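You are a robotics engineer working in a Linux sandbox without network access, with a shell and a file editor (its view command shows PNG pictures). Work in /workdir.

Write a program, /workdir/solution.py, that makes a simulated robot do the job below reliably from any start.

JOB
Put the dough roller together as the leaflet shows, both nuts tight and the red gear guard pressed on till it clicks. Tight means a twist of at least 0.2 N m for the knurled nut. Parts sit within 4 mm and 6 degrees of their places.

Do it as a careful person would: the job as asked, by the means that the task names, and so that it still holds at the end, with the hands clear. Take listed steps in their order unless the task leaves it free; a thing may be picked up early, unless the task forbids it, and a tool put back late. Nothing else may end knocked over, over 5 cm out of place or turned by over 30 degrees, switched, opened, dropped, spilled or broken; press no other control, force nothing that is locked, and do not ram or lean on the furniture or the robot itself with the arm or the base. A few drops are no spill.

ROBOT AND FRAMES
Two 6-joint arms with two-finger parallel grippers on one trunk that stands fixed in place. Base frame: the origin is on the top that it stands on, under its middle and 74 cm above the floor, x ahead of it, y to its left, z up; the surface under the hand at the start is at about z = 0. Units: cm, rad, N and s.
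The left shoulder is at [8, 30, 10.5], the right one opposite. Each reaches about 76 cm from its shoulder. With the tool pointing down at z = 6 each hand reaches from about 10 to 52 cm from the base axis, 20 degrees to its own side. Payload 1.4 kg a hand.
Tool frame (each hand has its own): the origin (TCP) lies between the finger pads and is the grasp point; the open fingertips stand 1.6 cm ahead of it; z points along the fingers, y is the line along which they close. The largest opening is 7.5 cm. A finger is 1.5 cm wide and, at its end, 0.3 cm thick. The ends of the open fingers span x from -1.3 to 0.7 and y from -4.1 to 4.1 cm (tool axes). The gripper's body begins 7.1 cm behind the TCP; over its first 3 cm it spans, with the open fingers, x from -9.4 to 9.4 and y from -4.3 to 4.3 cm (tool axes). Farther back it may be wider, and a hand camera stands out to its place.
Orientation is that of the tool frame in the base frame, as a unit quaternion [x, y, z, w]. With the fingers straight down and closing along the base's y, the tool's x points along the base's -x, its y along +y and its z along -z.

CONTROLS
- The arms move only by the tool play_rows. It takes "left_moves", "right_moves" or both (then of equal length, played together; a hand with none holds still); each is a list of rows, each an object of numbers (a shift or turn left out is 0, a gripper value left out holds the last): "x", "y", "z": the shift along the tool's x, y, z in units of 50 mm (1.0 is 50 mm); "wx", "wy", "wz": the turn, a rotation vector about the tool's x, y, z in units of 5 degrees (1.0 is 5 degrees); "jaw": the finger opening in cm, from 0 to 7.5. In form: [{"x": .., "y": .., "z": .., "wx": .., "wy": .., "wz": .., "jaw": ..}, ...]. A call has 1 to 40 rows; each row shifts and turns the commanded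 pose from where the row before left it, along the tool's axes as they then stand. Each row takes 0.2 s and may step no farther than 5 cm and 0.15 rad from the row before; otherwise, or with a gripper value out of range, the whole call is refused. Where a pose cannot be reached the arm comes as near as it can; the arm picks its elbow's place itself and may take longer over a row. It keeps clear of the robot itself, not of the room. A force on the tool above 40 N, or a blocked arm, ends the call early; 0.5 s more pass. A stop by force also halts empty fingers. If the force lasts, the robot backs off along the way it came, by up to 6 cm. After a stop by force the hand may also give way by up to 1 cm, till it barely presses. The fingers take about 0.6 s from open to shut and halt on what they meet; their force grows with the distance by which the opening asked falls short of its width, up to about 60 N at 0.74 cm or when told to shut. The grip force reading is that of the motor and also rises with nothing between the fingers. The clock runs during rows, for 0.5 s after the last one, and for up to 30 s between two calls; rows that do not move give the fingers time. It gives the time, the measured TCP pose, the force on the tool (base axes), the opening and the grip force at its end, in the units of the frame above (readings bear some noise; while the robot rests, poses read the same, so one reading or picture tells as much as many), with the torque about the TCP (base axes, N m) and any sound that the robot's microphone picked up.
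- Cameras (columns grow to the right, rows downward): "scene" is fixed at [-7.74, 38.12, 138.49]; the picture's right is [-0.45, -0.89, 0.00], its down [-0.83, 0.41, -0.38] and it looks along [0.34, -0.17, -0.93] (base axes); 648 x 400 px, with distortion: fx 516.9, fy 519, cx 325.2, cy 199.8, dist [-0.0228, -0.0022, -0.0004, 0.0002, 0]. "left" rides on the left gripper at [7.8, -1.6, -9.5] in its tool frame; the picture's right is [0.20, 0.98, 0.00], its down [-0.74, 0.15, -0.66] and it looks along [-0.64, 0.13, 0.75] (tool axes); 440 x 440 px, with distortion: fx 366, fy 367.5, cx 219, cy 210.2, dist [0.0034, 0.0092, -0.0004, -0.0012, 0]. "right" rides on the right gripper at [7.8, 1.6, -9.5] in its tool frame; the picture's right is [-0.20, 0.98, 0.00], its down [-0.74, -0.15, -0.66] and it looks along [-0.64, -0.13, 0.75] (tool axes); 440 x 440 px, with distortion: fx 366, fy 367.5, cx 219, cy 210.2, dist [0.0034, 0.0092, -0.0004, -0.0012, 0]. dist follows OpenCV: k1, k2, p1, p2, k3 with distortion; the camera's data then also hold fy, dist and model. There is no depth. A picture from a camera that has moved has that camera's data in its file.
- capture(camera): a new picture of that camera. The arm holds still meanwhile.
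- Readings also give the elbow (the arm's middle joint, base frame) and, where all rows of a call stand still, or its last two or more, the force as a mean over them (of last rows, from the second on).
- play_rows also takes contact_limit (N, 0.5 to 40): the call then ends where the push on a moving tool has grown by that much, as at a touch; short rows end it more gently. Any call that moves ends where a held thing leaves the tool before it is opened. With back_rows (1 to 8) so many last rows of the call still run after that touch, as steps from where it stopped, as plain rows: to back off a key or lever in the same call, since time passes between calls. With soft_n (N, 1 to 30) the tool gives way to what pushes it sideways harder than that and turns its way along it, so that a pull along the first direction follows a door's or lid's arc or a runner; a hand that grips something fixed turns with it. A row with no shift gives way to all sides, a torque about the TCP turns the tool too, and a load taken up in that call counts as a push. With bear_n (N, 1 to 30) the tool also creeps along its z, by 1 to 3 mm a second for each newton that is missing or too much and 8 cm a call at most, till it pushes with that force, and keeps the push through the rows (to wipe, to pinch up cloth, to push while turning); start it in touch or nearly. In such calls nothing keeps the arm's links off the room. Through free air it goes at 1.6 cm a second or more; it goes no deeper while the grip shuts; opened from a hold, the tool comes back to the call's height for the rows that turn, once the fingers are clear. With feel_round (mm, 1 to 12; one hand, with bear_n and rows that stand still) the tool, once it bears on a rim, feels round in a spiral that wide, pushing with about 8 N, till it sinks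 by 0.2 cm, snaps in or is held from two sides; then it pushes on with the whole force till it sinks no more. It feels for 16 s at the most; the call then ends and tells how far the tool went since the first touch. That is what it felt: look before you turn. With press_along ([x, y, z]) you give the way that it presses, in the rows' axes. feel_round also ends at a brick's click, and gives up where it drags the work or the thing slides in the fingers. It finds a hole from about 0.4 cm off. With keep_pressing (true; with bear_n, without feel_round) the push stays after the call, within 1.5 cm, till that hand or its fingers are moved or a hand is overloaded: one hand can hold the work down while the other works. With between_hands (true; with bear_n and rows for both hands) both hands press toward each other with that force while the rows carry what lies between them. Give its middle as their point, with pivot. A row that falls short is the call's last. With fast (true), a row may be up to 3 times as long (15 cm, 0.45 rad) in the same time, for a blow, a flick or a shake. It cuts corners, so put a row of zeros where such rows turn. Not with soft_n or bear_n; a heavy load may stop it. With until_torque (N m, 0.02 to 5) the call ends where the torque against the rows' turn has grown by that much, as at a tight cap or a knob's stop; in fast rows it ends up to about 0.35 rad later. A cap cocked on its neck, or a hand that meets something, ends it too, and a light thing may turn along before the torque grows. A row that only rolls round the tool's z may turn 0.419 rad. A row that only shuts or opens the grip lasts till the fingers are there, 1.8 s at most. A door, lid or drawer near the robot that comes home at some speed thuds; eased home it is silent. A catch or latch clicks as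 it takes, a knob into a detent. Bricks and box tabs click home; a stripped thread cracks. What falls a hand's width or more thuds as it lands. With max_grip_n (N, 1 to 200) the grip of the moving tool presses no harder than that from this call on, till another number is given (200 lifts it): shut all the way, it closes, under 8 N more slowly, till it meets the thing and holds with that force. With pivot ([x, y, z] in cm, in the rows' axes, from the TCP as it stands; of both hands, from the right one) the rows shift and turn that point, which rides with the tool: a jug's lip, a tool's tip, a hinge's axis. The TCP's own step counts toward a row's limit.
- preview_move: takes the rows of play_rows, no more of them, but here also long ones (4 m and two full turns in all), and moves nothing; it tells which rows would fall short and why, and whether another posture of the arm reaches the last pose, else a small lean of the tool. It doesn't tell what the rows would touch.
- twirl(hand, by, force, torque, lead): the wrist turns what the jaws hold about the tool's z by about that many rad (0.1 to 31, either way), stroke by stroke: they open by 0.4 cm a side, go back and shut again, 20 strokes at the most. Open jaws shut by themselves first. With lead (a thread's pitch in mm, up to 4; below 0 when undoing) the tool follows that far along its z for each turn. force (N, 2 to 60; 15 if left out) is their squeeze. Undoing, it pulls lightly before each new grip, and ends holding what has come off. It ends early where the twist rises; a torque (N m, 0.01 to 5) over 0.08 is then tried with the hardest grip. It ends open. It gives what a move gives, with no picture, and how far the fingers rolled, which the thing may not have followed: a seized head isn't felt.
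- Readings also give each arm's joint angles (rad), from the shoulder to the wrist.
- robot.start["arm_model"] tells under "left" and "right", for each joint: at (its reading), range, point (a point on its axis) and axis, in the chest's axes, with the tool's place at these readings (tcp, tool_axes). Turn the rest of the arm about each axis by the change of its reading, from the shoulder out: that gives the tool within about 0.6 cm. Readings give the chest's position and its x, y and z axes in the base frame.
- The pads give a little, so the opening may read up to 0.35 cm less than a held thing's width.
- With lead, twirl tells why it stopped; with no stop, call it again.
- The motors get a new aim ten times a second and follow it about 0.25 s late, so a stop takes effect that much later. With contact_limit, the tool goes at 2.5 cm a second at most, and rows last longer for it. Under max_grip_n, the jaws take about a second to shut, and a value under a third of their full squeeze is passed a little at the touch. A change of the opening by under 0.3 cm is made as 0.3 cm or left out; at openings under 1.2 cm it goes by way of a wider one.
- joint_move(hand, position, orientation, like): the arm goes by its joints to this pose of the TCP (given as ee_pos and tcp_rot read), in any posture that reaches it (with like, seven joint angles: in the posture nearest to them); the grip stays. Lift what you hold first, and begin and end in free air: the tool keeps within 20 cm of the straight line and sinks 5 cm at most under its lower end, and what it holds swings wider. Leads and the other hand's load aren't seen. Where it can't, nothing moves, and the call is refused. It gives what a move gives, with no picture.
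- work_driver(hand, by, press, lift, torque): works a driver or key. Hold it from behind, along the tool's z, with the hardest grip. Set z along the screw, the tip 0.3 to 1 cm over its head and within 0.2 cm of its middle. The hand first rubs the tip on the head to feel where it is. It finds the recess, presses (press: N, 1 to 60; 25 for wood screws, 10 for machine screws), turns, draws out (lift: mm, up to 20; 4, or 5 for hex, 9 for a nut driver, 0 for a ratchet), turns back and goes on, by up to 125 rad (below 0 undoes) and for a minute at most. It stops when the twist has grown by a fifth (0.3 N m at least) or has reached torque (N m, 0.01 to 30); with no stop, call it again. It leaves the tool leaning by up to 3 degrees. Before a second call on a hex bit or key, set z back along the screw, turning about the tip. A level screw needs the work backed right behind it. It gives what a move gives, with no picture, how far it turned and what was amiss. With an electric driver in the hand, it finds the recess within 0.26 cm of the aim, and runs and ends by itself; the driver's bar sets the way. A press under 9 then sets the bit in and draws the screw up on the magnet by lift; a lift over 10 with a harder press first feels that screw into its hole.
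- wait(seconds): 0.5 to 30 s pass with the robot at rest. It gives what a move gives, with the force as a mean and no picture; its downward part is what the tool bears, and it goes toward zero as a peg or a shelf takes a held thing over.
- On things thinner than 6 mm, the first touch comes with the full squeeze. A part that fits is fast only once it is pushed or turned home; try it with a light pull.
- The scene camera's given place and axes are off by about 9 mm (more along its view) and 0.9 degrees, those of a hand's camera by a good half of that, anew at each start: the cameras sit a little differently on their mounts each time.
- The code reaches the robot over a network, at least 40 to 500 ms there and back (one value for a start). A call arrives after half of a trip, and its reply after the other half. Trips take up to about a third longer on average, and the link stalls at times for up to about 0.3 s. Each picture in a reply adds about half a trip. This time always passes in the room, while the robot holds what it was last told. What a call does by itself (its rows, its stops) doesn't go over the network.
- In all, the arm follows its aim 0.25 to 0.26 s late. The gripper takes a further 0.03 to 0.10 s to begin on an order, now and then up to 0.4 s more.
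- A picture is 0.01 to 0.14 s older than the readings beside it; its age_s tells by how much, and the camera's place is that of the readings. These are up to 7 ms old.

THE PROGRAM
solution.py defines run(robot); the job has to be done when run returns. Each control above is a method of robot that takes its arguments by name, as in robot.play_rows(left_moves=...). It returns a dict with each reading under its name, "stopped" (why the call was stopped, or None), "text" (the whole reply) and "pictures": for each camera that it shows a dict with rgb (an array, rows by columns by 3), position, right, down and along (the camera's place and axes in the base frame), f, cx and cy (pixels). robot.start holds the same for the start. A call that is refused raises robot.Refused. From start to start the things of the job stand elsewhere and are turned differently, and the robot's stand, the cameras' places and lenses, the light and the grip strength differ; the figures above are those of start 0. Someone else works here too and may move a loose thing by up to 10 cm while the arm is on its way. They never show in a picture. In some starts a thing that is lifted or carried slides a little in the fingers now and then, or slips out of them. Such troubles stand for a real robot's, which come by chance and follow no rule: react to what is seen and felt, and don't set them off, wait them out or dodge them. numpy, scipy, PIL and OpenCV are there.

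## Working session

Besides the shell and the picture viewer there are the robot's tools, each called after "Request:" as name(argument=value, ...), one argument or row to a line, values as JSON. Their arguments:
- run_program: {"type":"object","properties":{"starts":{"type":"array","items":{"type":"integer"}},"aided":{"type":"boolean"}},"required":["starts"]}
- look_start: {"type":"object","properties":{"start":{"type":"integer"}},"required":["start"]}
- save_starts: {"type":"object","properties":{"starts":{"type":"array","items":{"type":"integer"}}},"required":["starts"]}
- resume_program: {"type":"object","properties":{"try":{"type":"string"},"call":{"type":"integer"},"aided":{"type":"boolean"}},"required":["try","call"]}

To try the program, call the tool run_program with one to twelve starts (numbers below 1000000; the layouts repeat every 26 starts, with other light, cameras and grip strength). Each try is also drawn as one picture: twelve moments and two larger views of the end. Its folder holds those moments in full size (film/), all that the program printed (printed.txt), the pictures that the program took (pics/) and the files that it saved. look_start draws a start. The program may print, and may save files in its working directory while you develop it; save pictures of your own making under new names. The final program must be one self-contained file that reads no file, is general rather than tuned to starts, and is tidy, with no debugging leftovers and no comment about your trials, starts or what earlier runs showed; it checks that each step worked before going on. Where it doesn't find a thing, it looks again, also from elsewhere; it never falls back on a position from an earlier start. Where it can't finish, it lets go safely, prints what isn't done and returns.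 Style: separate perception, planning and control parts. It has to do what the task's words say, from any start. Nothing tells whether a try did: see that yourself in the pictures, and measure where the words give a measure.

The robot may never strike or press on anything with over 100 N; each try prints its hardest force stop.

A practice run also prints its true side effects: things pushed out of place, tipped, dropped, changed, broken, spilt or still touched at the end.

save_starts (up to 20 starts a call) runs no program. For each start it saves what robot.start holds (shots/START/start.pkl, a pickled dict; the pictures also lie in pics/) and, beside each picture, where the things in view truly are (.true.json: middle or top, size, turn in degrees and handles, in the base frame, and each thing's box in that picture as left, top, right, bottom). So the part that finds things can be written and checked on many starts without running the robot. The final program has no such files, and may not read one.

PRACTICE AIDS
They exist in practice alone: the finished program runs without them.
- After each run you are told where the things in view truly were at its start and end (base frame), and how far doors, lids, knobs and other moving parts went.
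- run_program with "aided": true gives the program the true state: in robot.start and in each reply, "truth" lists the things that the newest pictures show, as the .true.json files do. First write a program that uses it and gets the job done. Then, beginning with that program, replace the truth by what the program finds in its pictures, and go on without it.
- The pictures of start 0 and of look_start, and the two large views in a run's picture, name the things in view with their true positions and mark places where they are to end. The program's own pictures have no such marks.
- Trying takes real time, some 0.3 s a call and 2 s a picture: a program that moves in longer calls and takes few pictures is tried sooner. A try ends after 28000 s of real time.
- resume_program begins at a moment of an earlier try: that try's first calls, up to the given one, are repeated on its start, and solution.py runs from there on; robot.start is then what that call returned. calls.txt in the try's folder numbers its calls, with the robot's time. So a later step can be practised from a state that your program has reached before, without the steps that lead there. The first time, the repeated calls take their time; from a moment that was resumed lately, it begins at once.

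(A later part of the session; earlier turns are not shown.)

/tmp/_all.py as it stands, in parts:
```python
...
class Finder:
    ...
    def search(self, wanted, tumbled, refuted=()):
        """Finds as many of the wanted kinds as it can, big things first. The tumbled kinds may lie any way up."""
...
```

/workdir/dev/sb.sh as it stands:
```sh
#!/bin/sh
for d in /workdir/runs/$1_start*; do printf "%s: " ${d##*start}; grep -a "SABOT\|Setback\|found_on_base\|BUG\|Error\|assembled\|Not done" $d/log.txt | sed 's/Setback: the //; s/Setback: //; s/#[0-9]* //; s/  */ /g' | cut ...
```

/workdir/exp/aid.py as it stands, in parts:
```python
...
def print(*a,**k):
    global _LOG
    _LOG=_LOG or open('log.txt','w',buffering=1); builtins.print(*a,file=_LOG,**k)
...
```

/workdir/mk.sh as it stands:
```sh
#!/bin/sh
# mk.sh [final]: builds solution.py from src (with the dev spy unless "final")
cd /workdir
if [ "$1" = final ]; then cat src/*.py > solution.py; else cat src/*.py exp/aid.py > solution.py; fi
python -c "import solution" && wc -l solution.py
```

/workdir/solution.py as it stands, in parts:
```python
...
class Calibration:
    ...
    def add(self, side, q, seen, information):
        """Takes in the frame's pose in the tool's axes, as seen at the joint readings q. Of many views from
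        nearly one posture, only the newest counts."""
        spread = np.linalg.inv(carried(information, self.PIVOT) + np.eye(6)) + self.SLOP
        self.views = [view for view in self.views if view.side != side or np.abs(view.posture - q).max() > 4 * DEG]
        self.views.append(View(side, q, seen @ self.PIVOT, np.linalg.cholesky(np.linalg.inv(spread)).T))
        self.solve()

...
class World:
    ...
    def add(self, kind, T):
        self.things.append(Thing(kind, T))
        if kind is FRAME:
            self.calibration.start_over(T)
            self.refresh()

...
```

Request:
run_program(
  starts=[135,153,67,58,62,66,179,187,109],
)

```text
start 135: the program ran to its end; ended at 2009 s after 880 calls; force stops 0; side effects: none; picture: runs/045_start135/film.png
truly, at the start (base frame, cm): roller frame middle [56.4, 17.0, 6.9], turned 92.0 degrees; short bearing middle [35.5, 21.1, 1.2], turned 67.0 degrees; tall bearing middle [52.9, -1.5, 2.1], turned -175.0 degrees; bearing cap middle [18.2, 19.9, 0.6], turned -157.0 degrees; short bearing middle [28.9, 6.2, 1.2], turned 177.0 degrees; tall bearing middle [33.0, -29.5, 2.1], turned -87.0 degrees; bearing cap middle [16.7, 3.0, 0.6], turned -9.0 degrees; plain roll middle [38.2, 38.6, 4.6], turned -79.0 degrees; handwheel roll middle [46.7, 42.5, 4.6], turned -79.0 degrees; feed plate middle [24.7, -28.4, 0.9], turned 92.0 degrees; feed plate middle [50.2, -18.1, 1.6], turned 106.0 degrees; knurled nut middle [24.2, 17.0, 0.9], turned -66.0 degrees; knurled nut middle [37.9, 63.5, 0.9], turned 98.0 degrees; gear guard middle [26.3, 42.1, 6.0], turned -179.0 degrees; roll rest middle [42.6, 40.5, 2.4], turned -79.0 degrees; plate rest middle [39.2, -14.2, 0.6], turned -66.0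 degrees
truly, at the end (base frame, cm): roller frame middle [56.4, 16.9, 6.9], turned 92.0 degrees; tall bearing middle [56.8, 8.5, 9.0], turned -88.0 degrees; bearing cap middle [56.8, 8.5, 11.8], turned -88.0 degrees; tall bearing middle [56.2, 22.9, 9.0], turned -88.0 degrees; bearing cap middle [56.2, 22.7, 11.8], turned 92.0 degrees; plain roll middle [56.3, 16.9, 6.1], turned 92.0 degrees; handwheel roll middle [56.5, 14.3, 10.3], turned 92.0 degrees; feed plate middle [49.9, 15.5, 8.3], turned 92.0 degrees; feed plate middle [63.1, 15.8, 8.3], turned -88.0 degrees; knurled nut middle [58.7, 22.9, 13.2], turned -132.0 degrees; knurled nut middle [59.2, 8.7, 13.2], turned 2.0 degrees; gear guard middle [56.1, 25.8, 7.4], turned 92.0 degrees; roll rest middle [41.5, 40.2, 2.4], turned -79.0 degrees

start 153: the program ran to its end; ended at 1386 s after 633 calls; force stops 0; side effects: none; picture: runs/045_start153/film.png
truly, at the start (base frame, cm): roller frame middle [53.2, -19.1, 6.9], turned 101.0 degrees; short bearing middle [59.0, -40.9, 1.2], turned -84.0 degrees; tall bearing middle [30.4, -44.4, 2.1], turned 71.0 degrees; bearing cap middle [22.3, -12.1, 0.6], turned 117.0 degrees; short bearing middle [37.6, -31.2, 1.2], turned 126.0 degrees; bearing cap middle [17.6, -62.3, 0.6], turned 149.0 degrees; plain roll middle [42.1, 10.3, 4.6], turned -59.0 degrees; handwheel roll middle [48.7, 16.9, 4.6], turned -59.0 degrees; feed plate middle [30.1, -19.9, 0.9], turned -179.0 degrees; feed plate middle [41.6, -52.7, 0.9], turned -177.0 degrees; knurled nut middle [21.7, 25.9, 0.9], turned 165.0 degrees; knurled nut middle [29.3, 4.7, 0.9], turned 156.0 degrees; gear guard middle [19.9, 7.8, 6.0], turned 164.0 degrees; plate rest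 middle [44.6, -40.0, 0.6], turned -90.0 degrees; roll rest middle [45.5, 13.6, 2.4], turned -59.0 degrees; leaflet middle [76.5, -10.8, 13.3], turned -88.0 degrees
truly, at the end (base frame, cm): roller frame middle [53.2, -19.1, 6.9], turned 101.0 degrees; tall bearing middle [54.9, -27.3, 9.0], turned 101.0 degrees; bearing cap middle [52.1, -13.3, 11.8], turned 102.0 degrees; tall bearing middle [52.1, -13.2, 9.0], turned 101.0 degrees; bearing cap middle [54.9, -27.3, 11.8], turned -79.0 degrees; plain roll middle [53.3, -19.2, 6.1], turned 101.0 degrees; handwheel roll middle [53.8, -21.4, 10.3], turned 101.0 degrees; feed plate middle [60.0, -19.0, 8.3], turned 101.0 degrees; feed plate middle [46.9, -21.5, 8.3], turned -79.0 degrees; knurled nut middle [54.5, -12.8, 13.2], turned 100.0 degrees; knurled nut middle [57.2, -26.8, 13.2], turned 71.0 degrees; gear guard middle [51.5, -10.3, 7.4], turned 101.0 degrees; plate rest middle [44.6, -40.0, 0.6], turned -90.0 degrees

start 67: the program ran to its end; ended at 1413 s after 575 calls; force stops 0; side effects: none; picture: runs/045_start67/film.png
truly, at the start (base frame, cm): roller frame middle [35.8, 28.1, 6.9], turned -91.0 degrees; short bearing middle [49.6, 18.3, 1.2], turned 85.0 degrees; tall bearing middle [16.2, -3.6, 2.1], turned 177.0 degrees; bearing cap middle [19.5, 15.3, 0.6], turned 4.0 degrees; short bearing middle [27.7, 8.9, 1.2], turned -82.0 degrees; tall bearing middle [22.7, 5.1, 2.1], turned 13.0 degrees; bearing cap middle [23.7, -14.9, 0.6], turned 136.0 degrees; plain roll middle [43.5, 54.8, 4.6], turned -107.0 degrees; handwheel roll middle [52.8, 54.3, 4.6], turned -107.0 degrees; feed plate middle [37.5, -16.9, 0.9], turned 157.0 degrees; feed plate middle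 [54.1, -6.1, 2.1], turned -76.0 degrees; knurled nut middle [34.4, 53.4, 0.9], turned -3.0 degrees; knurled nut middle [32.7, 48.5, 0.9], turned -89.0 degrees; gear guard middle [19.3, 53.8, 6.0], turned -160.0 degrees; rolling pin middle [66.6, -33.0, 2.8], turned 0.0 degrees; roll rest middle [48.2, 54.4, 2.4], turned -107.0 degrees
truly, at the end (base frame, cm): roller frame middle [35.8, 28.0, 6.9], turned -91.0 degrees; tall bearing middle [36.0, 36.4, 9.0], turned -90.0 degrees; bearing cap middle [35.8, 36.4, 11.8], turned 90.0 degrees; tall bearing middle [35.8, 22.2, 9.0], turned 89.0 degrees; bearing cap middle [35.8, 22.2, 11.8], turned -90.0 degrees; plain roll middle [35.9, 28.2, 6.1], turned -91.0 degrees; handwheel roll middle [35.9, 30.6, 10.3], turned -90.0 degrees; feed plate middle [29.2, 29.4, 8.3], turned -91.0 degrees; feed plate middle [42.4, 29.2, 8.3], turned -90.0 degrees; knurled nut middle [33.2, 22.2, 13.2], turned -126.0 degrees; knurled nut middle [33.4, 36.4, 13.2], turned 162.0 degrees; gear guard middle [35.7, 19.1, 7.4], turned -91.0 degrees; roll rest middle [47.5, 54.5, 2.4], turned -106.0 degrees

start 58: the program ran to its end; ended at 1808 s after 651 calls; force stops 0; side effects: none; picture: runs/045_start58/film.png
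truly, at the start (base frame, cm): roller frame middle [33.4, 23.8, 6.9], turned -2.0 degrees; short bearing middle [14.5, -26.4, 1.2], turned 162.0 degrees; tall bearing middle [41.7, -15.4, 2.1], turned 18.0 degrees; bearing cap middle [52.9, 1.3, 0.6], turned -18.0 degrees; short bearing middle [15.2, -1.3, 1.2], turned 25.0 degrees; tall bearing middle [4.9, 13.9, 2.1], turned -107.0 degrees; bearing cap middle [25.1, -22.5, 0.6], turned 133.0 degrees; plain roll middle [27.2, 50.9, 4.6], turned -84.0 degrees; handwheel roll middle [35.9, 54.0, 4.6], turned -84.0 degrees; feed plate middle [29.5, -19.9, 1.7], turned -66.0 degrees; feed plate middle [43.0, 5.8, 0.9], turned 172.0 degrees; knurled nut middle [14.6, 26.8, 0.9], turned -174.0 degrees; knurled nut middle [49.8, 29.7, 0.9], turned 2.0 degrees; gear guard middle [19.9, 52.4, 6.0], turned -25.0 degrees; rolling pin middle [61.6, -38.0, 2.8], turned 0.0 degrees; plate rest middle [39.6, -5.0, 0.6], turned -90.0 degrees
truly, at the end (base frame, cm): roller frame middle [33.4, 23.8, 6.9], turned -2.0 degrees; bearing cap middle [39.3, 23.6, 11.8], turned -1.0 degrees; short bearing middle [25.0, 24.0, 5.7], turned 178.0 degrees; tall bearing middle [25.1, 24.0, 9.0], turned -2.0 degrees; bearing cap middle [25.0, 24.1, 11.8], turned 178.0 degrees; plain roll middle [33.2, 23.8, 6.1], turned -2.0 degrees; handwheel roll middle [30.9, 23.9, 10.3], turned -1.0 degrees; feed plate middle [32.4, 30.4, 8.3], turned 178.0 degrees; feed plate middle [31.9, 17.3, 8.3], turned 178.0 degrees; knurled nut middle [24.9, 21.5, 13.2], turned 66.0 degrees; knurled nut middle [39.1, 21.1, 13.2], turned 0.0 degrees; gear guard middle [42.3, 23.5, 7.4], turned -2.0 degrees; roll rest middle [31.5, 52.3, 2.4], turned -84.0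 degrees

start 62: the program ran to its end; ended at 1634 s after 588 calls; force stops 0; side effects: none; picture: runs/045_start62/film.png
truly, at the start (base frame, cm): roller frame middle [35.2, 12.1, 6.9], turned -79.0 degrees; short bearing middle [30.5, -14.7, 1.2], turned 50.0 degrees; tall bearing middle [7.3, -12.6, 2.1], turned 24.0 degrees; bearing cap middle [44.9, -24.7, 0.6], turned -23.0 degrees; short bearing middle [17.3, -30.4, 1.2], turned 17.0 degrees; tall bearing middle [20.0, -16.6, 2.1], turned 85.0 degrees; bearing cap middle [58.6, 14.3, 0.6], turned 69.0 degrees; plain roll middle [42.8, 42.6, 4.6], turned -76.0 degrees; handwheel roll middle [51.0, 46.9, 4.6], turned -76.0 degrees; feed plate middle [39.9, -27.9, 0.9], turned 78.0 degrees; feed plate middle [57.5, -6.9, 0.9], turned -72.0 degrees; knurled nut middle [49.4, 15.1, 0.9], turned -157.0 degrees; knurled nut middle [20.6, 8.3, 0.9], turned -138.0 degrees; gear guard middle [12.0, 48.2, 6.0], turned -71.0 degrees; plate rest middle [41.8, -14.9, 0.6], turned -91.0 degrees; roll rest middle [47.0, 44.7, 2.4], turned -76.0 degrees
truly, at the end (base frame, cm): roller frame middle [35.2, 12.1, 6.9], turned -79.0 degrees; tall bearing middle [36.3, 6.3, 9.0], turned 101.0 degrees; bearing cap middle [36.3, 6.3, 11.8], turned -78.0 degrees; tall bearing middle [33.5, 20.3, 9.0], turned -79.0 degrees; bearing cap middle [33.5, 20.2, 11.8], turned 101.0 degrees; plain roll middle [35.1, 12.2, 6.1], turned -78.0 degrees; handwheel roll middle [34.7, 14.6, 10.3], turned -79.0 degrees; feed plate middle [41.5, 14.7, 8.3], turned 101.0 degrees; feed plate middle [28.4, 12.0, 8.3], turned -78.0 degrees; knurled nut middle [33.9, 5.9, 13.2], turned 168.0 degrees; knurled nut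 middle [31.1, 19.8, 13.2], turned -77.0 degrees; gear guard middle [36.9, 3.4, 7.4], turned -78.0 degrees; roll rest middle [46.4, 44.5, 2.4], turned -76.0 degrees

start 66: the program ran to its end; ended at 1644 s after 568 calls; force stops 0; side effects: none; picture: runs/045_start66/film.png
truly, at the start (base frame, cm): roller frame middle [25.4, -3.8, 6.9], turned 118.0 degrees; short bearing middle [13.6, -42.6, 1.2], turned 131.0 degrees; tall bearing middle [29.7, -31.6, 2.1], turned 108.0 degrees; bearing cap middle [49.5, -9.2, 0.6], turned 125.0 degrees; short bearing middle [44.3, -20.3, 1.2], turned 109.0 degrees; bearing cap middle [28.1, -22.4, 0.6], turned 110.0 degrees; plain roll middle [34.2, 23.5, 4.6], turned -99.0 degrees; handwheel roll middle [43.4, 24.4, 4.6], turned -99.0 degrees; feed plate middle [43.2, -44.0, 1.6], turned -58.0 degrees; feed plate middle [53.4, -27.9, 2.1], turned 0.0 degrees; knurled nut middle [47.3, 4.0, 0.9], turned 61.0 degrees; knurled nut middle [42.5, -1.7, 0.9], turned 34.0 degrees; gear guard middle [60.1, 6.9, 6.0], turned 110.0 degrees; roll rest middle [38.9, 23.9, 2.4], turned -99.0 degrees; plate rest middle [46.5, -33.2, 0.6], turned -81.0 degrees; leaflet middle [76.0, -6.9, 13.3], turned -93.0 degrees
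truly, at the end (base frame, cm): roller frame middle [25.4, -3.8, 6.9], turned 118.0 degrees; tall bearing middle [22.6, 1.4, 9.0], turned 118.0 degrees; bearing cap middle [22.7, 1.3, 11.8], turned 119.0 degrees; tall bearing middle [29.4, -11.2, 9.0], turned 118.0 degrees; bearing cap middle [29.3, -11.2, 11.8], turned 118.0 degrees; plain roll middle [25.4, -4.0, 6.1], turned 118.0 degrees; handwheel roll middle [26.6, -5.8, 10.3], turned 118.0 degrees; feed plate middle [31.8, -1.9, 8.3], turned -62.0 degrees; feed plate middle [20.2, -8.0, 8.3], turned 118.0 degrees; knurled nut middle [24.8, 2.5, 13.2], turned 4.0 degrees; knurled nut middle [31.5, -10.0, 13.2], turned 36.0 degrees; gear guard middle [21.1, 4.0, 7.4], turned 118.0 degrees; plate rest middle [46.5, -33.2, 0.6], turned -82.0 degrees

start 179: the program ran to its end; ended at 1736 s after 729 calls; force stops 0; side effects: none; picture: runs/045_start179/film.png
truly, at the start (base frame, cm): roller frame middle [53.2, -19.1, 6.9], turned 101.0 degrees; short bearing middle [59.0, -40.9, 1.2], turned -84.0 degrees; tall bearing middle [30.4, -44.4, 2.1], turned 71.0 degrees; bearing cap middle [22.3, -12.1, 0.6], turned 117.0 degrees; short bearing middle [37.6, -31.2, 1.2], turned 126.0 degrees; bearing cap middle [17.6, -62.3, 0.6], turned 149.0 degrees; plain roll middle [42.1, 10.3, 4.6], turned -59.0 degrees; handwheel roll middle [48.7, 16.9, 4.6], turned -59.0 degrees; feed plate middle [30.1, -19.9, 0.9], turned -179.0 degrees; feed plate middle [41.6, -52.7, 0.9], turned -177.0 degrees; knurled nut middle [21.7, 25.9, 0.9], turned 165.0 degrees; knurled nut middle [29.3, 4.7, 0.9], turned 156.0 degrees; gear guard middle [19.9, 7.8, 6.0], turned 164.0 degrees; plate rest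 middle [44.6, -40.0, 0.6], turned -90.0 degrees; roll rest middle [45.5, 13.6, 2.4], turned -59.0 degrees; leaflet middle [76.5, -10.8, 13.3], turned -88.0 degrees
truly, at the end (base frame, cm): roller frame middle [53.2, -19.1, 6.9], turned 101.0 degrees; tall bearing middle [54.9, -27.3, 9.0], turned 101.0 degrees; bearing cap middle [52.1, -13.2, 11.8], turned 101.0 degrees; tall bearing middle [52.1, -13.2, 9.0], turned 101.0 degrees; bearing cap middle [54.8, -27.3, 11.8], turned -79.0 degrees; plain roll middle [53.3, -19.4, 6.1], turned 101.0 degrees; handwheel roll middle [53.7, -21.3, 10.3], turned 101.0 degrees; feed plate middle [60.0, -19.1, 8.3], turned 101.0 degrees; feed plate middle [47.0, -21.6, 8.3], turned -79.0 degrees; knurled nut middle [54.5, -12.8, 13.2], turned 101.0 degrees; knurled nut middle [57.2, -26.8, 13.2], turned 73.0 degrees; gear guard middle [51.5, -10.3, 7.4], turned 102.0 degrees; plate rest middle [44.6, -40.0, 0.6], turned -90.0 degrees

start 187: the program ran to its end; ended at 2064 s after 884 calls; force stops 0; side effects: none; picture: runs/045_start187/film.png
truly, at the start (base frame, cm): roller frame middle [56.4, 17.0, 6.9], turned 92.0 degrees; short bearing middle [35.5, 21.1, 1.2], turned 67.0 degrees; tall bearing middle [52.9, -1.5, 2.1], turned -175.0 degrees; bearing cap middle [18.2, 19.9, 0.6], turned -157.0 degrees; short bearing middle [28.9, 6.2, 1.2], turned 177.0 degrees; tall bearing middle [33.0, -29.5, 2.1], turned -87.0 degrees; bearing cap middle [16.7, 3.0, 0.6], turned -9.0 degrees; plain roll middle [38.2, 38.6, 4.6], turned -79.0 degrees; handwheel roll middle [46.7, 42.5, 4.6], turned -79.0 degrees; feed plate middle [24.7, -28.4, 0.9], turned 92.0 degrees; feed plate middle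 [50.2, -18.1, 1.6], turned 106.0 degrees; knurled nut middle [24.2, 17.0, 0.9], turned -66.0 degrees; knurled nut middle [37.9, 63.5, 0.9], turned 98.0 degrees; gear guard middle [26.3, 42.1, 6.0], turned -179.0 degrees; roll rest middle [42.6, 40.5, 2.4], turned -79.0 degrees; plate rest middle [39.2, -14.2, 0.6], turned -66.0 degrees
truly, at the end (base frame, cm): roller frame middle [56.4, 16.9, 6.9], turned 92.0 degrees; tall bearing middle [56.1, 22.8, 9.0], turned -87.0 degrees; bearing cap middle [56.7, 8.5, 11.8], turned 92.0 degrees; short bearing middle [56.1, 22.8, 5.7], turned -88.0 degrees; tall bearing middle [56.7, 8.5, 9.0], turned 92.0 degrees; bearing cap middle [56.2, 22.7, 11.8], turned 92.0 degrees; plain roll middle [56.3, 16.6, 6.1], turned 92.0 degrees; handwheel roll middle [56.5, 14.3, 10.3], turned 93.0 degrees; feed plate middle [49.8, 15.5, 8.3], turned -88.0 degrees; feed plate middle [63.1, 15.9, 8.3], turned -88.0 degrees; knurled nut middle [58.7, 22.9, 13.2], turned -109.0 degrees; knurled nut middle [59.1, 8.7, 13.2], turned -3.0 degrees; gear guard middle [56.0, 25.8, 7.4], turned 91.0 degrees; roll rest middle [41.4, 40.2, 2.4], turned -79.0 degrees

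start 109: the program ran to its end; ended at 2345 s after 1060 calls; force stops 0; side effects: none; picture: runs/045_start109/film.png
truly, at the start (base frame, cm): roller frame middle [56.4, 17.0, 6.9], turned 92.0 degrees; short bearing middle [35.5, 21.1, 1.2], turned 67.0 degrees; tall bearing middle [52.9, -1.5, 2.1], turned -175.0 degrees; bearing cap middle [18.2, 19.9, 0.6], turned -157.0 degrees; short bearing middle [28.9, 6.2, 1.2], turned 177.0 degrees; tall bearing middle [33.0, -29.5, 2.1], turned -87.0 degrees; bearing cap middle [16.7, 3.0, 0.6], turned -9.0 degrees; plain roll middle [38.2, 38.6, 4.6], turned -79.0 degrees; handwheel roll middle [46.7, 42.5, 4.6], turned -79.0 degrees; feed plate middle [24.7, -28.4, 0.9], turned 92.0 degrees; feed plate middle [50.2, -18.1, 1.6], turned 106.0 degrees; knurled nut middle [24.2, 17.0, 0.9], turned -66.0 degrees; knurled nut middle [37.9, 63.5, 0.9], turned 98.0 degrees; gear guard middle [26.3, 42.1, 6.0], turned -179.0 degrees; roll rest middle [42.6, 40.5, 2.4], turned -79.0 degrees; plate rest middle [39.2, -14.2, 0.6], turned -66.0 degrees
truly, at the end (base frame, cm): roller frame middle [56.3, 16.9, 6.9], turned 92.0 degrees; short bearing middle [56.7, 8.5, 5.7], turned 92.0 degrees; tall bearing middle [56.7, 8.5, 9.0], turned -88.0 degrees; bearing cap middle [56.7, 8.5, 11.8], turned -87.0 degrees; short bearing middle [56.2, 22.8, 5.7], turned -88.0 degrees; tall bearing middle [56.2, 22.8, 9.0], turned -88.0 degrees; bearing cap middle [56.1, 22.9, 11.8], turned 92.0 degrees; plain roll middle [56.4, 16.5, 6.1], turned 92.0 degrees; handwheel roll middle [56.5, 14.3, 10.3], turned 92.0 degrees; feed plate middle [49.9, 15.5, 8.3], turned -88.0 degrees; feed plate middle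 [63.0, 15.8, 8.3], turned 92.0 degrees; knurled nut middle [59.1, 8.7, 13.2], turned 16.0 degrees; knurled nut middle [58.6, 22.9, 13.2], turned 31.0 degrees; gear guard middle [56.0, 25.8, 7.4], turned 92.0 degrees; roll rest middle [41.6, 40.2, 2.4], turned -79.0 degrees
```

```bash
cd /workdir; sh dev/sb.sh 045 | cut -c1-220; grep -h -A3 "off z13.0" runs/045_*/log.txt | grep -B1 -A0 "off_seat" | head -0; python - <<'EOF'
import glob,re
for d in sorted(glob.glob('/workdir/runs/045_start*')):
    L=open(d+'/log.txt').read().split('\n'); i=0
    for i,l in enumerate(L):
        if l.startswith('==') and 'carry nut' in l and 'final' in l:
            offs=[]; res=''
            for m in L[i+1:]:
                if m.startswith(('==','SAVED')): break
                if 'off z13.0' in m: offs.append(re.search(r'\[.*?\]',m).group(0)+re.search(r' \S+/\S+',m).group(0))
                if 'off_seat' in m or 'Setback' in m: res=m.strip()
            print(d[-9:],offs[-2:],res[:60])
EOF
```

```text
109:  tall bearing does not sit well between the fingers;2x cap slipped out of the fingers; nut slipped out of the fingers; guard does not go in; plate does not go in; plate slipped out of the fingers; The dough roller i
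135:  cap does not go in; cap slipped out of the fingers; guard does not click; The dough roller is assembled.;
153:  The dough roller is assembled.;
179: 2x tall bearing is not where it was; The dough roller is assembled.;
187:  guard does not click; The dough roller is assembled.;
58:  guard does not click; The dough roller is assembled.;
62:  short bearing is not where it was; The dough roller is assembled.;
66:  short bearing is not where the hand expects it; The dough roller is assembled.;
67:  cap slipped out of the fingers; The dough roller is assembled.;
_start109 [] Setback: the nut slipped out of the fingers
_start109 ['[-0.03 -0.02  0.27] 0.77/108', '[ 0.01 -0.03  0.01] 0.64/171'] off_seat [ 0.  -0.   0.6  0.   0.3]
_start109 ['[0.08 0.18 0.01] 0.73/24', '[0.12 0.07 0.02] 0.86/22'] off_seat [ 0.1  0.1  0.7 -0.   1.3]
_start135 ['[-0.   -0.14  0.03] 0.73/107', '[ 0.01 -0.03  0.02] 0.54/173'] off_seat [ 0.   0.   0.6 -0.   0.4]
_start135 ['[0.06 0.03 0.22] 0.63/124', '[0.05 0.04 0.02] 0.64/120'] off_seat [-0.  -0.1  0.7 -0.   0.6]
_start153 ['[ 0.04 -0.07  0.3 ] 0.62/135', '[-0.01 -0.08 -0.02] 0.64/200'] off_seat [ 0.  -0.   0.6 -0.   0.2]
_start153 ['[ 0.05 -0.05  0.02] 0.69/110', '[-0.    0.    0.01] 0.65/292'] off_seat [ 0.   0.   0.6 -0.   0.5]
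_start179 ['[-0.02 -0.09  0.01] 0.68/132', '[-0.04 -0.09  0.  ] 0.61/154'] off_seat [-0.  -0.   0.6 -0.   0.1]
_start179 ['[ 0.05 -0.09  0.04] 0.72/99', '[ 0.03 -0.05  0.01] 0.60/138'] off_seat [ 0.  -0.1  0.6 -0.   0.2]
_start187 ['[0.09 0.05 0.05] 0.76/110', '[0.06 0.07 0.04] 0.62/158'] off_seat [ 0.   0.   0.6 -0.   0.5]
_start187 ['[0.02 0.08 0.03] 0.65/133', '[0.03 0.09 0.02] 0.69/120'] off_seat [-0.   0.   0.6 -0.   0.3]
5_start58 ['[-0.08  0.04  0.13] 0.70/463', '[ 0.02 -0.13 -0.26] 0.69/60'] off_seat [-0.3 -0.2  0.7  0.   0.5]
5_start58 ['[-0.03 -0.04  0.03] 0.69/306', '[-0.01 -0.07 -0.12] 0.69/191'] off_seat [-0.1  0.   0.6  0.   0.2]
5_start62 ['[0.05 0.18 0.06] 0.64/257', '[-0.03  0.08 -0.02] 0.68/286'] off_seat [-0.1 -0.1  0.6  0.   0.5]
5_start62 ['[-0.02 -0.05  0.3 ] 0.59/243', '[-0.11  0.07  0.08] 0.72/252'] off_seat [-0.1  0.1  0.7  0.   0.6]
5_start66 ['[-0.08 -0.09  0.21] 0.72/95', '[-0.   -0.04  0.02] 0.67/253'] off_seat [ 0.   0.   0.6 -0.   0.2]
5_start66 ['[0.05 0.01 0.23] 0.74/427', '[-0.01  0.02  0.  ] 0.60/352'] off_seat [-0.  -0.   0.7  0.   0.2]
5_start67 ['[ 0.03  0.06 -0.05] 0.71/260', '[ 0.02 -0.02 -0.  ] 0.70/481'] off_seat [-0.  -0.   0.7 -0.   0.2]
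5_start67 ['[0.04 0.03 0.12] 0.65/176', '[ 0.07 -0.07 -0.03] 0.71/163'] off_seat [-0.  -0.   0.7  0.   0.2]
```

```bash
cd /workdir; for s in 58 135 187; do echo "--- $s"; awk '/carry guard.*final/{p=1} p{print} /Setback/{if(p) exit}' runs/045_start$s/log.txt | grep -E "==|off z|press|Setback|STOP" | cut -c1-150 | head -34; done
```

```text
--- 58
== #531 t1536 carry guard left cost 3.5 final from [ 20.2  52.9   0.3 -25.5   0.9] to [42.2 23.4  1.4 -2.5  0. ] grip [  0.    0.    9.7   0.  170.   
     off z3.7 [-0.08  0.15  1.34] 0.2deg frame 0.71/65 F [ 1.3  0.5 -0.6]
     off z3.7 [-0.06  0.09 -0.28] 0.5deg frame 0.78/69 F [6.8 0.3 2.6]
     off z3.7 [ 0.22 -0.16 -0.13] 0.5deg frame 0.67/153 F [ 5.5 -0.3  1.5]
     off z3.7 [ 0.22 -0.17 -0.13] 0.4deg frame 0.66/153 F [ 5.5 -0.3  1.5]
     off z2.0 [-0.18 -0.27  0.57] 0.2deg frame 0.64/191 F [ 0.4 -1.6 -0.6]
     off z2.0 [ 0.44 -0.07 -0.08] 2.0deg frame 0.63/187 F [ 4.2 -1.1  1.3]
     off z1.8 [ 0.8  -0.04  0.15] 2.0deg frame 0.63/191 F [ 4.2 -1.1  1.3]
     off z1.8 [ 0.85 -0.09  0.22] 1.8deg frame 0.62/208 F [ 0.4 -0.7 -0.6]
Setback: the guard does not click
--- 135
== #693 t1556 carry guard left cost 16.9 final from [  26.4   42.5    0.2 -178.9    0.5] to [56.7 26.   1.4 92.   0. ] grip [  0.    2.9  12.1 110.4 1
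     off z3.7 [0.06 0.07 1.35] 0.3deg frame 0.68/142 F [ 0.3 -0.4  0.2]
     off z3.7 [-0.14  0.03 -0.43] 0.4deg frame 0.71/78 F [ 6.3 -0.3  1.1]
     off z3.7 [1.54 0.53 0.36] 1.7deg frame 0.73/135 F [-1.9  1.4 -2.8]
     off z3.7 [-0.14  1.64  0.63] 2.5deg frame 0.76/72 F [-3.6  1.4 -1.4]
     off z3.7 [-0.13  0.23  0.47] 0.7deg frame 0.60/165 F [-4.7  0.1 -2.2]
     off z3.7 [ 0.42 -0.31 -0.26] 1.2deg frame 0.78/42 F [-2.6  0.1 -1. ]
     off z3.7 [ 0.42 -0.31 -0.26] 1.2deg frame 0.75/44 F [-2.6  0.1 -1. ]
     off z3.7 [-0.14 -0.13 -0.14] 0.7deg frame 0.73/31 F [ 5.1 -0.7  2.1]
     off z2.0 [-0.17  0.13  0.23] 0.8deg frame 0.76/61 F [ 3.  -0.4  1.9]
     off z1.8 [0.18 0.14 0.48] 0.7deg frame 0.76/61 F [ 3.  -0.4  1.9]
     off z1.8 [0.09 0.14 0.11] 0.8deg frame 0.63/73 F [1.6 0.1 0.6]
     off z1.8 [ 0.07  0.07 -0.16] 0.4deg frame 0.76/82 F [ 2.8 -0.1  0.5]
  #732 press False [ 0.66 -0.09 -0.47] [-2.4 -0.4 15.3]
     off z1.8 [ 0.09 -0.86  0.25] 3.8deg frame 0.75/52 F [ 2.5  0.6 -0.5]
Setback: the guard does not click
--- 187
== #625 t1406 carry guard left cost 16.9 final from [  26.5   42.1    0.2 -178.8    0.4] to [56.6 26.1  1.4 92.4  0. ] grip [  0.    2.9  12.1 110.4 1
     off z3.7 [0.4  0.74 1.54] 1.2deg frame 0.69/62 F [-7.1  1.  -4.4]
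     off z3.7 [-0.06  0.11 -0.22] 0.5deg frame 0.72/65 F [5.7 1.1 0.3]
     off z3.7 [1.22 0.04 0.09] 0.8deg frame 0.82/41 F [-6.2  2.4 -3.5]
     off z3.7 [ 1.23  0.   -0.01] 0.9deg frame 0.79/41 F [-1.7  1.6 -2.2]
     off z3.7 [ 1.28  0.   -0.61] 1.4deg frame 0.74/51 F [3.1 1.  0.7]
     off z3.7 [ 1.32  0.1  -0.13] 1.6deg frame 0.77/47 F [-1.5  1.9 -1.8]
     off z3.7 [ 1.33 -0.28  0.03] 1.0deg frame 0.76/53 F [-2.8  2.5 -1.8]
     off z3.7 [ 1.37 -0.11 -0.22] 1.2deg frame 0.78/57 F [1.2 0.9 0.2]
     off z3.7 [1.37 0.1  0.07] 1.3deg frame 0.76/46 F [-4.9  1.5 -3.2]
     off z3.7 [ 1.35 -0.14  0.04] 1.1deg frame 0.76/48 F [ 1.7  1.9 -0.1]
     off z3.7 [ 1.43  0.03 -0.34] 1.6deg frame 0.78/50 F [ 2.1  0.4 -1. ]
     off z3.7 [1.37 0.34 0.17] 1.1deg frame 0.75/55 F [-3.9  2.1 -4.2]
     off z3.7 [ 1.37  0.01 -0.09] 1.5deg frame 0.77/46 F [-1.2  1.7 -1.3]
     off z3.7 [ 0.35 -0.4  -0.48] 1.2deg frame 0.79/54 F [0.1 0.  0.2]
     off z3.7 [ 0.34 -0.39 -0.46] 1.1deg frame 0.80/54 F [0.1 0.  0.2]
     off z3.7 [-0.34 -0.4   0.2 ] 2.3deg frame 0.82/44 F [4.5 0.6 1.3]
     off z3.7 [-0.38 -0.39  0.37] 0.8deg frame 0.73/39 F [-4.7  1.9 -4. ]
     off z3.7 [-0.3  -0.31  0.19] 0.6deg frame 0.80/47 F [3.6 0.3 1.2]
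     off z2.0 [-0.02 -0.25  0.62] 0.6deg frame 0.72/82 F [2.6 0.2 0.3]
     off z2.0 [-0.01 -0.31  0.46] 0.8deg frame 0.79/98 F [-3.   0.2 -0.8]
     off z2.0 [ 0.32 -0.4   0.44] 1.6deg frame 0.85/81 F [ 3.  -1.   4.5]
     off z2.0 [ 0.2  -0.56  0.45] 2.4deg frame 0.83/69 F [-1.6  1.2 -1.9]
     off z2.0 [ 0.21 -0.5   0.45] 2.1deg frame 0.82/78 F [3.8 0.1 2.9]
     off z2.0 [ 0.16 -0.52  0.46] 2.3deg frame 0.81/78 F [5.4 0.7 2.8]
     off z2.0 [ 0.07 -0.71  0.41] 3.6deg frame 0.79/79 F [ 2.3 -0.2 -1.9]
     off z3.7 [ 0.13 -0.66 -0.6 ] 3.4deg frame 0.80/61 F [ 0.2 -0.9 -1.9]
     off z3.7 [ 0.14 -0.39  0.3 ] 1.0deg frame 0.78/46 F [-4.8  1.3 -5. ]
     off z3.7 [ 0.09 -0.32  0.31] 0.5deg frame 0.82/46 F [ 2.6 -0.2 -0.8]
     off z3.7 [ 0.08 -0.25  0.05] 0.5deg frame 0.80/51 F [ 5.3 -0.6  0.8]
     off z2.0 [ 0.08 -0.23  0.69] 0.5deg frame 0.81/74 F [ 4.  -0.1 -0.2]
     off z2.0 [-0.04 -0.5   0.42] 1.5deg frame 0.82/78 F [ 4.1 -0.8  2. ]
     off z2.0 [-0.   -0.46  0.43] 1.4deg frame 0.82/81 F [3.  1.3 3.7]
     off z2.0 [-0.07 -0.25  0.46] 0.8deg frame 0.83/81 F [ 3.4 -0.4  1. ]
```

```bash
cd /workdir; cat src/k_scout.py; grep -n '#\|"""' src/b_kinematics.py src/c_parts.py src/d_tints.py src/h_space.py | grep -v '====' | cut -d: -f3- | cut -c1-170
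```

```text
# ======================================================================================
# Control: looking for things
# ======================================================================================

SURVEY_ANGLES = (65 * DEG, 20 * DEG, 105 * DEG)


def sits(step, off):
    """Whether a part with this pose in its seat's axes is in its place. A nut may be anywhere on its stud, and for
    the guard its click is the finer proof."""
    corners, scale = step.kind.shape.corners, 2.5 if step.kind is GUARD else 1
    moved = apply(off, corners) - corners - UP * np.clip(off[2, 3], 0, STUD_TOP - step.seat[2, 3]) * (step.kind is NUT)
    return np.linalg.norm(moved.mean(0)) < 0.45 * scale and np.linalg.norm(moved, axis=1).max() < 0.75 * scale


class Scout:
    """Moves the arms so that the cameras show what is needed. One arm works at a time, while the other is parked."""

    def __init__(self, world, arms, sight):
        self.world, self.arms, self.sight, self.overview = world, arms, sight, sight.overview
        self.working, self.searched = None, collections.defaultdict(collections.Counter)

    def stand_back(self, outward=SURVEY_ANGLES[0]):
        for side in sorted(SIDES, key=lambda side: side != self.working):
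            self.arms.park(side, outward)

    def take_stock(self):
        self.sight.overlook()
        self.overview.take_stock()

    def survey(self):
        """Finds what is on the table, moving the arms out of the fixed camera's way."""
        self.overview.take_stock()
        for side in SIDES:
            self.arms.rise(side, max(0, 20 - self.world.tool(side)[2, 3]))
        for angle in SURVEY_ANGLES:
            self.stand_back(angle)
            self.world.things.clear()
            self.take_stock()
            if not any(kind.grips or kind is FRAME for kind in self.world.missing()):
                break

    def view(self, points, sides, used=(), near=None):
        """Brings the camera of one of these arms to where it shows some points, away from the postures used before.
        Returns that arm's side, or None."""
        world, least = self.world, max(19, 1.3 * np.linalg.norm(np.ptp(points, axis=0)))
        options = [(side, least + np.array(more)) for side in sides for more in ((0, 10), (10, 25))]
        options += [(side, ranges) for ranges in ((17, least + 3), (45, 75)) for side in sides]
        for side, ranges in options:
            close_to = near if near is not None and side == sides[0] else world.postures[side]
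            posture = viewpoint(world, side, self.sight.mounts[side], points, ranges, used, close_to)
            if posture is not None and side != self.working:
                self.take_over(side)
                return self.view(points, [side], used, close_to)
            if posture is not None:
                self.arms.park(other_side(side))
                self.arms.travel(side, posture, FULL_OPENING)
                return side
        return None

    def views(self, points, sides, count, near=None):
        """Goes to one view of some points after the other, and yields the side of the arm that has it."""
        used = []
        while len(used) < count and (side := self.view(points, sides, used, near)):
            used.append(self.world.postures[side])
            yield side

    def nearer_first(self, point):
        return sorted(SIDES, key=lambda side: np.linalg.norm(point - shoulder(side)))

    def take_over(self, side):
        """Lets an arm work. The first time, and when the frame may have moved, it looks at the frame from a few places."""
        self.arms.park(other_side(side))
        self.working, frame, calibration = side, self.world.frame, self.world.calibration
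        for _ in self.views(frame.middle[None], [side], 7) if frame and not calibration.is_sound(side) else ():
            self.sight.frame_in(self.sight.look(side))
            if calibration.is_sound(side):
                break

    def inspect(self, thing, hop):
        """Measures a loose part closely, from near the grip that is planned, until a view bears out what was thought before."""
        side, seen, faced = hop.side if hop else self.nearer_first(thing.middle)[0], [], False
        self.take_over(side)
        near = eased(self.world, side, backed_off(hop.start @ hop.grip.pose, 7)) if hop else None
        for count, viewer in enumerate(self.views(thing.extent, [side, other_side(side)], 5 if thing.kind is GUARD else 3, near)):
            T, plain = self.sight.recognise_around(viewer, thing)
            if T is not None:
                seen.append(thing.pose)
                thing.pose, thing.exact, faced = T, True, faced or plain
            if T is not None and faced and any(thing.kind.lie_alike(T, earlier) for earlier in seen) or count and not seen:
                break
        if not seen:
            self.overview.refuted.append(thing)
            self.overview.forget(thing)
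            self.world.lose(thing)
            raise Lost('the %s is not where it was' % thing.kind.name)

    def confirm(self, side, step):
        """Checks that the part that has just been let go sits in its place."""
        thing, seen = self.world.seated[step], None
        for viewer in itertools.chain([side], self.views(thing.extent, [side, other_side(side)], 2)):
            off = self.sight.off_seat(viewer, step, thing)
            if off is not None:
                if sits(step, off):
                    return
                seen = off
        self.world.unseat(step)
        if seen is None:
            self.world.lose(thing)
            raise Lost('the %s is not to be seen on the frame' % thing.kind.name)
        thing.pose = self.world.seat(step) @ seen
        raise Setback('the %s does not sit in its place' % thing.kind.name)

    def find(self, kind):
        """Sees to it that a loose thing of this kind is known: by the fixed camera if it can, or else by the hands' cameras.
        Returns None or, if it is nowhere to be seen, a plate under which it may lie."""
        world = self.world
        for angle in SURVEY_ANGLES:
            if not world.loose(kind):
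                self.stand_back(angle)
                self.take_stock()
        if world.loose(kind) or self.hunt(kind):
            return None
        self.overview.refuted.clear()
        for plate in world.loose(PLATE):
            self.inspect(plate, None)
        raised = [plate for plate in world.loose(PLATE) if plate.middle[2] > 1.2 and kind.grips]
        if not raised:
            raise Setback('no %s is to be found' % kind.name)
        return max(raised, key=lambda plate: lifted_gaps(plate, world.things, [0])[0])

    def found_seated(self, step):
        """Looks whether a part that has gone astray has ended up in its place after all."""
        world, thing = self.world, Thing(step.kind, self.world.seat(step))
        for side in self.views(thing.extent, self.nearer_first(thing.middle), 2):
            off = self.sight.off_seat(side, step, thing, 0.5)
            if off is not None:
                thing.pose = world.seat(step) @ off
                world.things.append(thing)
                if sits(step, off) and step.kind is not GUARD:
                    world.set_in(step, thing)
                return True
        return False

    def found_on_base(self, kind):
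        """Looks whether a small part that has gone astray has fallen on the frame's base, on either side of the rolls."""
        for s in BOTH if kind in SMALL_PARTS else ():
            points = apply(self.world.frame.pose, [(x, 4.5 * s, BASE_TOP + 0.5) for x in (-4.5, 0, 4.5, 11)])
            for side in self.views(points, self.nearer_first(points[1]), 2):
                self.sight.search_with(side, on_base=True)
                if self.world.loose(kind):
                    return True
        return False

    def hunt(self, kind):
        """Looks over the table with the hands' cameras: first where the fixed one cannot see, and where the part was lost."""
        world, spots = self.world, self.world.spots
        doubt = np.where(self.overview.shows(spots), 0.1, 1.0)
        if kind in world.strayed:
            near_frame = world.frame and np.linalg.norm((world.strayed[kind] - world.frame.middle)[:2]) < 20
            if near_frame and (any(map(self.found_seated, world.open_steps(kind))) or self.found_on_base(kind)):
                return True
            doubt *= 1 + 20 * np.exp(-np.linalg.norm((spots - world.strayed[kind])[:, :2], axis=1) / 8)
        close, searched = cKDTree(spots).query_ball_point(spots, 7), self.searched[kind]
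        for _ in range(8):
            left = doubt * 0.2 ** np.array([searched[tuple(spot)] for spot in spots])
            target = np.argmax([left[some].sum() for some in close])
            searched.update(map(tuple, spots[close[target]]))
            if side := self.view(spots[target][None], self.nearer_first(spots[target])):
                searched.update(map(tuple, spots[self.sight.search_with(side)]))
                if world.loose(kind):
                    searched.clear()
                    return True
        return False
# The robot's build
    """A stack of rotations about one of the three axes."""
    """The tool's pose and the places of shoulder, elbow and the two wrist joints, for one or many postures."""
    """The joint angles for one or many tool poses; not a number where the arm is too short."""
    """How far a posture is from the nearest end of a joint's range. Straightening the elbow gains little reach, so it counts less."""
    """The tool's axes with the fingers down, leaning by the pitch toward the yaw's direction."""
# Sections through a finger: z, its two bounds in x, and its inner and outer face beyond half the opening.
    """A box around the line between two points."""
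    """The gripper with its camera, in the tool's axes."""
    """The hand as a cluster of balls (x, y, z, radius), which is how the robot keeps it clear of itself."""
    """How far points, a cloud for each posture of one arm, are from the zones that the robot keeps clear round its feet,
    its mast, that arm's upper part and the other arm in its posture (if None, only its shoulder)."""
# The things on the table, and the leaflet's steps
    """The tool's pose in a part's axes, the part's width there, and how much the grip is disliked."""
    """`twins` are the turns that leave it looking the same, `usual` the ways it is laid out, `rests` the ways it can lie
    on the bare table, and `behind` is what stands unseen behind it. `turning` holds the grips for setting it upright."""
        """The least turn on the table after which it looks the same, when it lies in this way."""
        """The pose that looks like T and is turned most like the other pose."""
    """Grips that close along `across` with the fingertips at `tip`, pointing about along `toward`."""
    """Grips that close along `across` with the pads on a point, at these angles from `toward` and its quarter turns."""
    """A part's place in the frame's axes. `way` holds the shifts from that place, in their order, through which the
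    and `glides` how far above it the part may be let go, to slide home by itself."""
# The steps in the leaflet's order; those within one list may come in either order.
    """Something on the table. `exact` tells that a hand's camera has measured it since it last moved."""
        """The corners of the box around it."""
        """The solids to keep clear of."""
# Perception: finding things by their paint and outline
# A pixel's tint is its brightness, warmth and yellowness, as logarithms and less those of the table around it.
# For each paint: its mean tint, the spreads, and how brightness and yellowness rise with warmth.
    """The table's colour as a camera from above has it: the most of what lies before the robot is bare."""
    """The table's colour as a hand's camera has it, by how it shows the grey of the fingers."""
    """The picture's tints. `table` is about the colour that the table has in it, and the light on it changes slowly."""
    """For each paint, the log odds of each pixel against its showing whatever else. `around` is for the bare ground."""
    """The corners of the table that the robot stands on, as far as a picture from above shows it."""
    """How far places on the table's plane lie inside a convex outline."""
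    """`score` sums the log odds over the thing's area, `quality` is their mean, and `seen` is the share of it in view."""
    """Finds things in a picture's tints, leaving out the pixels that other things have claimed. They lie within an
    outline, on the table or on the frame's base."""
        """A corner pixel, and from there on what share of each pixel the thing's paints and a band around it cover."""
        """The best place within `reach` cm for a thing turned as in T."""
        """For each way of lying, the turn and place near a pixel that fit best; the best first."""
        """The few pixels around which the most of a kind's main paint lies."""
        """A part is not believed at the table's edge or where it has been refuted, and less readily the more often it has."""
        """Finds as many of the wanted kinds as it can, big things first. The tumbled kinds may lie any way up."""
# Planning: free space and paths
    """Points spread over the outside of solids."""
    """The outermost corners of the hand behind its fingers."""
    """Obstacles, as groups of solids, and how far points stay from them."""
        """For each cloud of points (the last axis but one), its least distance from an obstacle."""
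    """A cloud of points at each of several poses."""
    """How far one arm, with what it holds, stays from the table, the things there and to come, and the rest of the robot.
    With `alone`, the other arm is taken to be out of the way. The fingertips may graze the base to take a part off it."""
        """How far the hand and wrist stay from the zones that the robot keeps clear."""
        """How far the hand at the tool pose T stays from the frame's pins, which are thin enough to slip through its skin."""
    """Tool poses leant outward, away from the arm's shoulder, about a point each."""
    """The posture for the tool pose T, leant about a point by as little as lets the arm reach it; or None."""
    """The postures for tool poses; where the arm does not quite reach one, for that pose with a slight lean."""
    """About how far the hand's parts move between two postures."""
    """Postures that lead to the goal along straight lines in joint space, well clear of everything."""
    """A folded posture, turned by about the given angle toward the arm's own side, that is clear of everything."""
    """A free posture in which the hand's camera has some points well in view, away from the postures used before
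    and close to the one called near; or None."""
```

```bash
cd /workdir; ./mk.sh final; python -m pyflakes solution.py 2>&1 | head; grep -n "open(\|pickle\|truth\|aided\|print(" solution.py; awk '{ if (length($0)>140) c++ } END {print c" lines over 140"}' solution.py; python - <<'EOF'
import ast,re,collections
src=open('/workdir/solution.py').read(); tree=ast.parse(src)
names=set()
for n in ast.walk(tree):
    if isinstance(n,(ast.FunctionDef,ast.ClassDef)): names.add(n.name)
for n in tree.body+[m for c in tree.body if isinstance(c,ast.ClassDef) for m in c.body]:
    if isinstance(n,ast.Assign):
        for t in n.targets:
            for x in ast.walk(t):
                if isinstance(x,ast.Name): names.add(x.id)
    if isinstance(n,(ast.Import,ast.ImportFrom)):
        for a in n.names: names.add(a.asname or a.name)
words=collections.Counter(re.findall(r'\w+',src))
print('unused:',[n for n in names if words[n]<2])
EOF
for s in 153 66 62; do grep -h "until_torque" runs/045_start$s/log.txt | grep STOP | cut -c1-200; done
```

```text
2813 solution.py
python3.13: No module named pyflakes
2791:            print('Setback:', trouble)
2809:        print('Not done: ' + ', '.join(undone) if undone else 'The dough roller is assembled.')
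5 lines over 140
unused: ['__post_init__', 'tilt_of', 'wrapped', 'linear_sum_assignment']
  #366 r {'until_torque': 0.33} STOP:row 16 (right hand): the torque grew by the amount asked [56.67, -26.29, 14.49] F [4.1, 1.5, 1.4] M [0.08, 0.07, -0.1] o 2.56 
  #372 r {'until_torque': 0.33} STOP:row 3 (right hand): the torque grew by the amount asked [56.73, -27.51, 14.29] F [-3.4, 0.5, -0.1] M [0.0, -0.16, 0.01] o 2.56 
  #524 r {'until_torque': 0.33} STOP:row 14 (right hand): the torque grew by the amount asked [53.75, -12.53, 14.53] F [1.5, 0.7, 0.6] M [-0.2, 0.17, -0.01] o 2.56 
  #530 r {'until_torque': 0.33} STOP:row 5 (right hand): the torque grew by the amount asked [54.04, -13.35, 14.61] F [-2.3, -0.1, -1.4] M [0.07, -0.07, -0.01] o 2.56 
  #328 r {'until_torque': 0.33} STOP:row 30 (right hand): the torque grew by the amount asked [31.59, -10.13, 14.5] F [-0.3, 2.0, -1.2] M [-0.18, 0.09, -0.01] o 2.55 
  #334 r {'until_torque': 0.33} STOP:row 3 (right hand): the torque grew by the amount asked [31.83, -9.64, 14.49] F [0.7, 2.0, 1.3] M [0.07, -0.08, -0.13] o 2.62 
  #444 l {'until_torque': 0.33} STOP:row 20 (left hand): the torque grew by the amount asked [25.18, 3.85, 14.53] F [0.5, 0.0, 0.5] M [0.08, 0.07, -0.05] o 2.6 
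  #450 l {'until_torque': 0.33} STOP:row 3 (left hand): the torque grew by the amount asked [25.22, 3.46, 14.44] F [1.6, -1.4, -0.5] M [0.23, 0.14, -0.03] o 2.55 
  #351 l {'until_torque': 0.33} STOP:row 28 (left hand): the torque grew by the amount asked [30.97, 20.11, 14.55] F [0.9, -0.2, 0.4] M [0.01, 0.14, -0.01] o 2.56 
  #357 l {'until_torque': 0.33} STOP:row 3 (left hand): the torque grew by the amount asked [31.28, 19.97, 14.4] F [-2.7, 0.2, -0.7] M [0.03, -0.06, -0.2] o 2.56 
  #476 l {'until_torque': 0.33} STOP:row 3 (left hand): the torque grew by the amount asked [33.66, 5.95, 14.11] F [-0.2, -0.5, 0.9] M [0.21, 0.15, -0.04] o 2.56 
```

```bash
cd /workdir; grep -n "tilt_of\|wrapped\|linear_sum" src/*.py | cut -c1-120; grep -n -B3 -A3 "until_torque" runs/045_start62/calls.txt | tail -16 | cut -c1-260
```

```text
src/a_geometry.py:12:from scipy.optimize import least_squares, linear_sum_assignment
src/a_geometry.py:102:def tilt_of(T):
src/a_geometry.py:106:def wrapped(angle, period=2 * np.pi):
```

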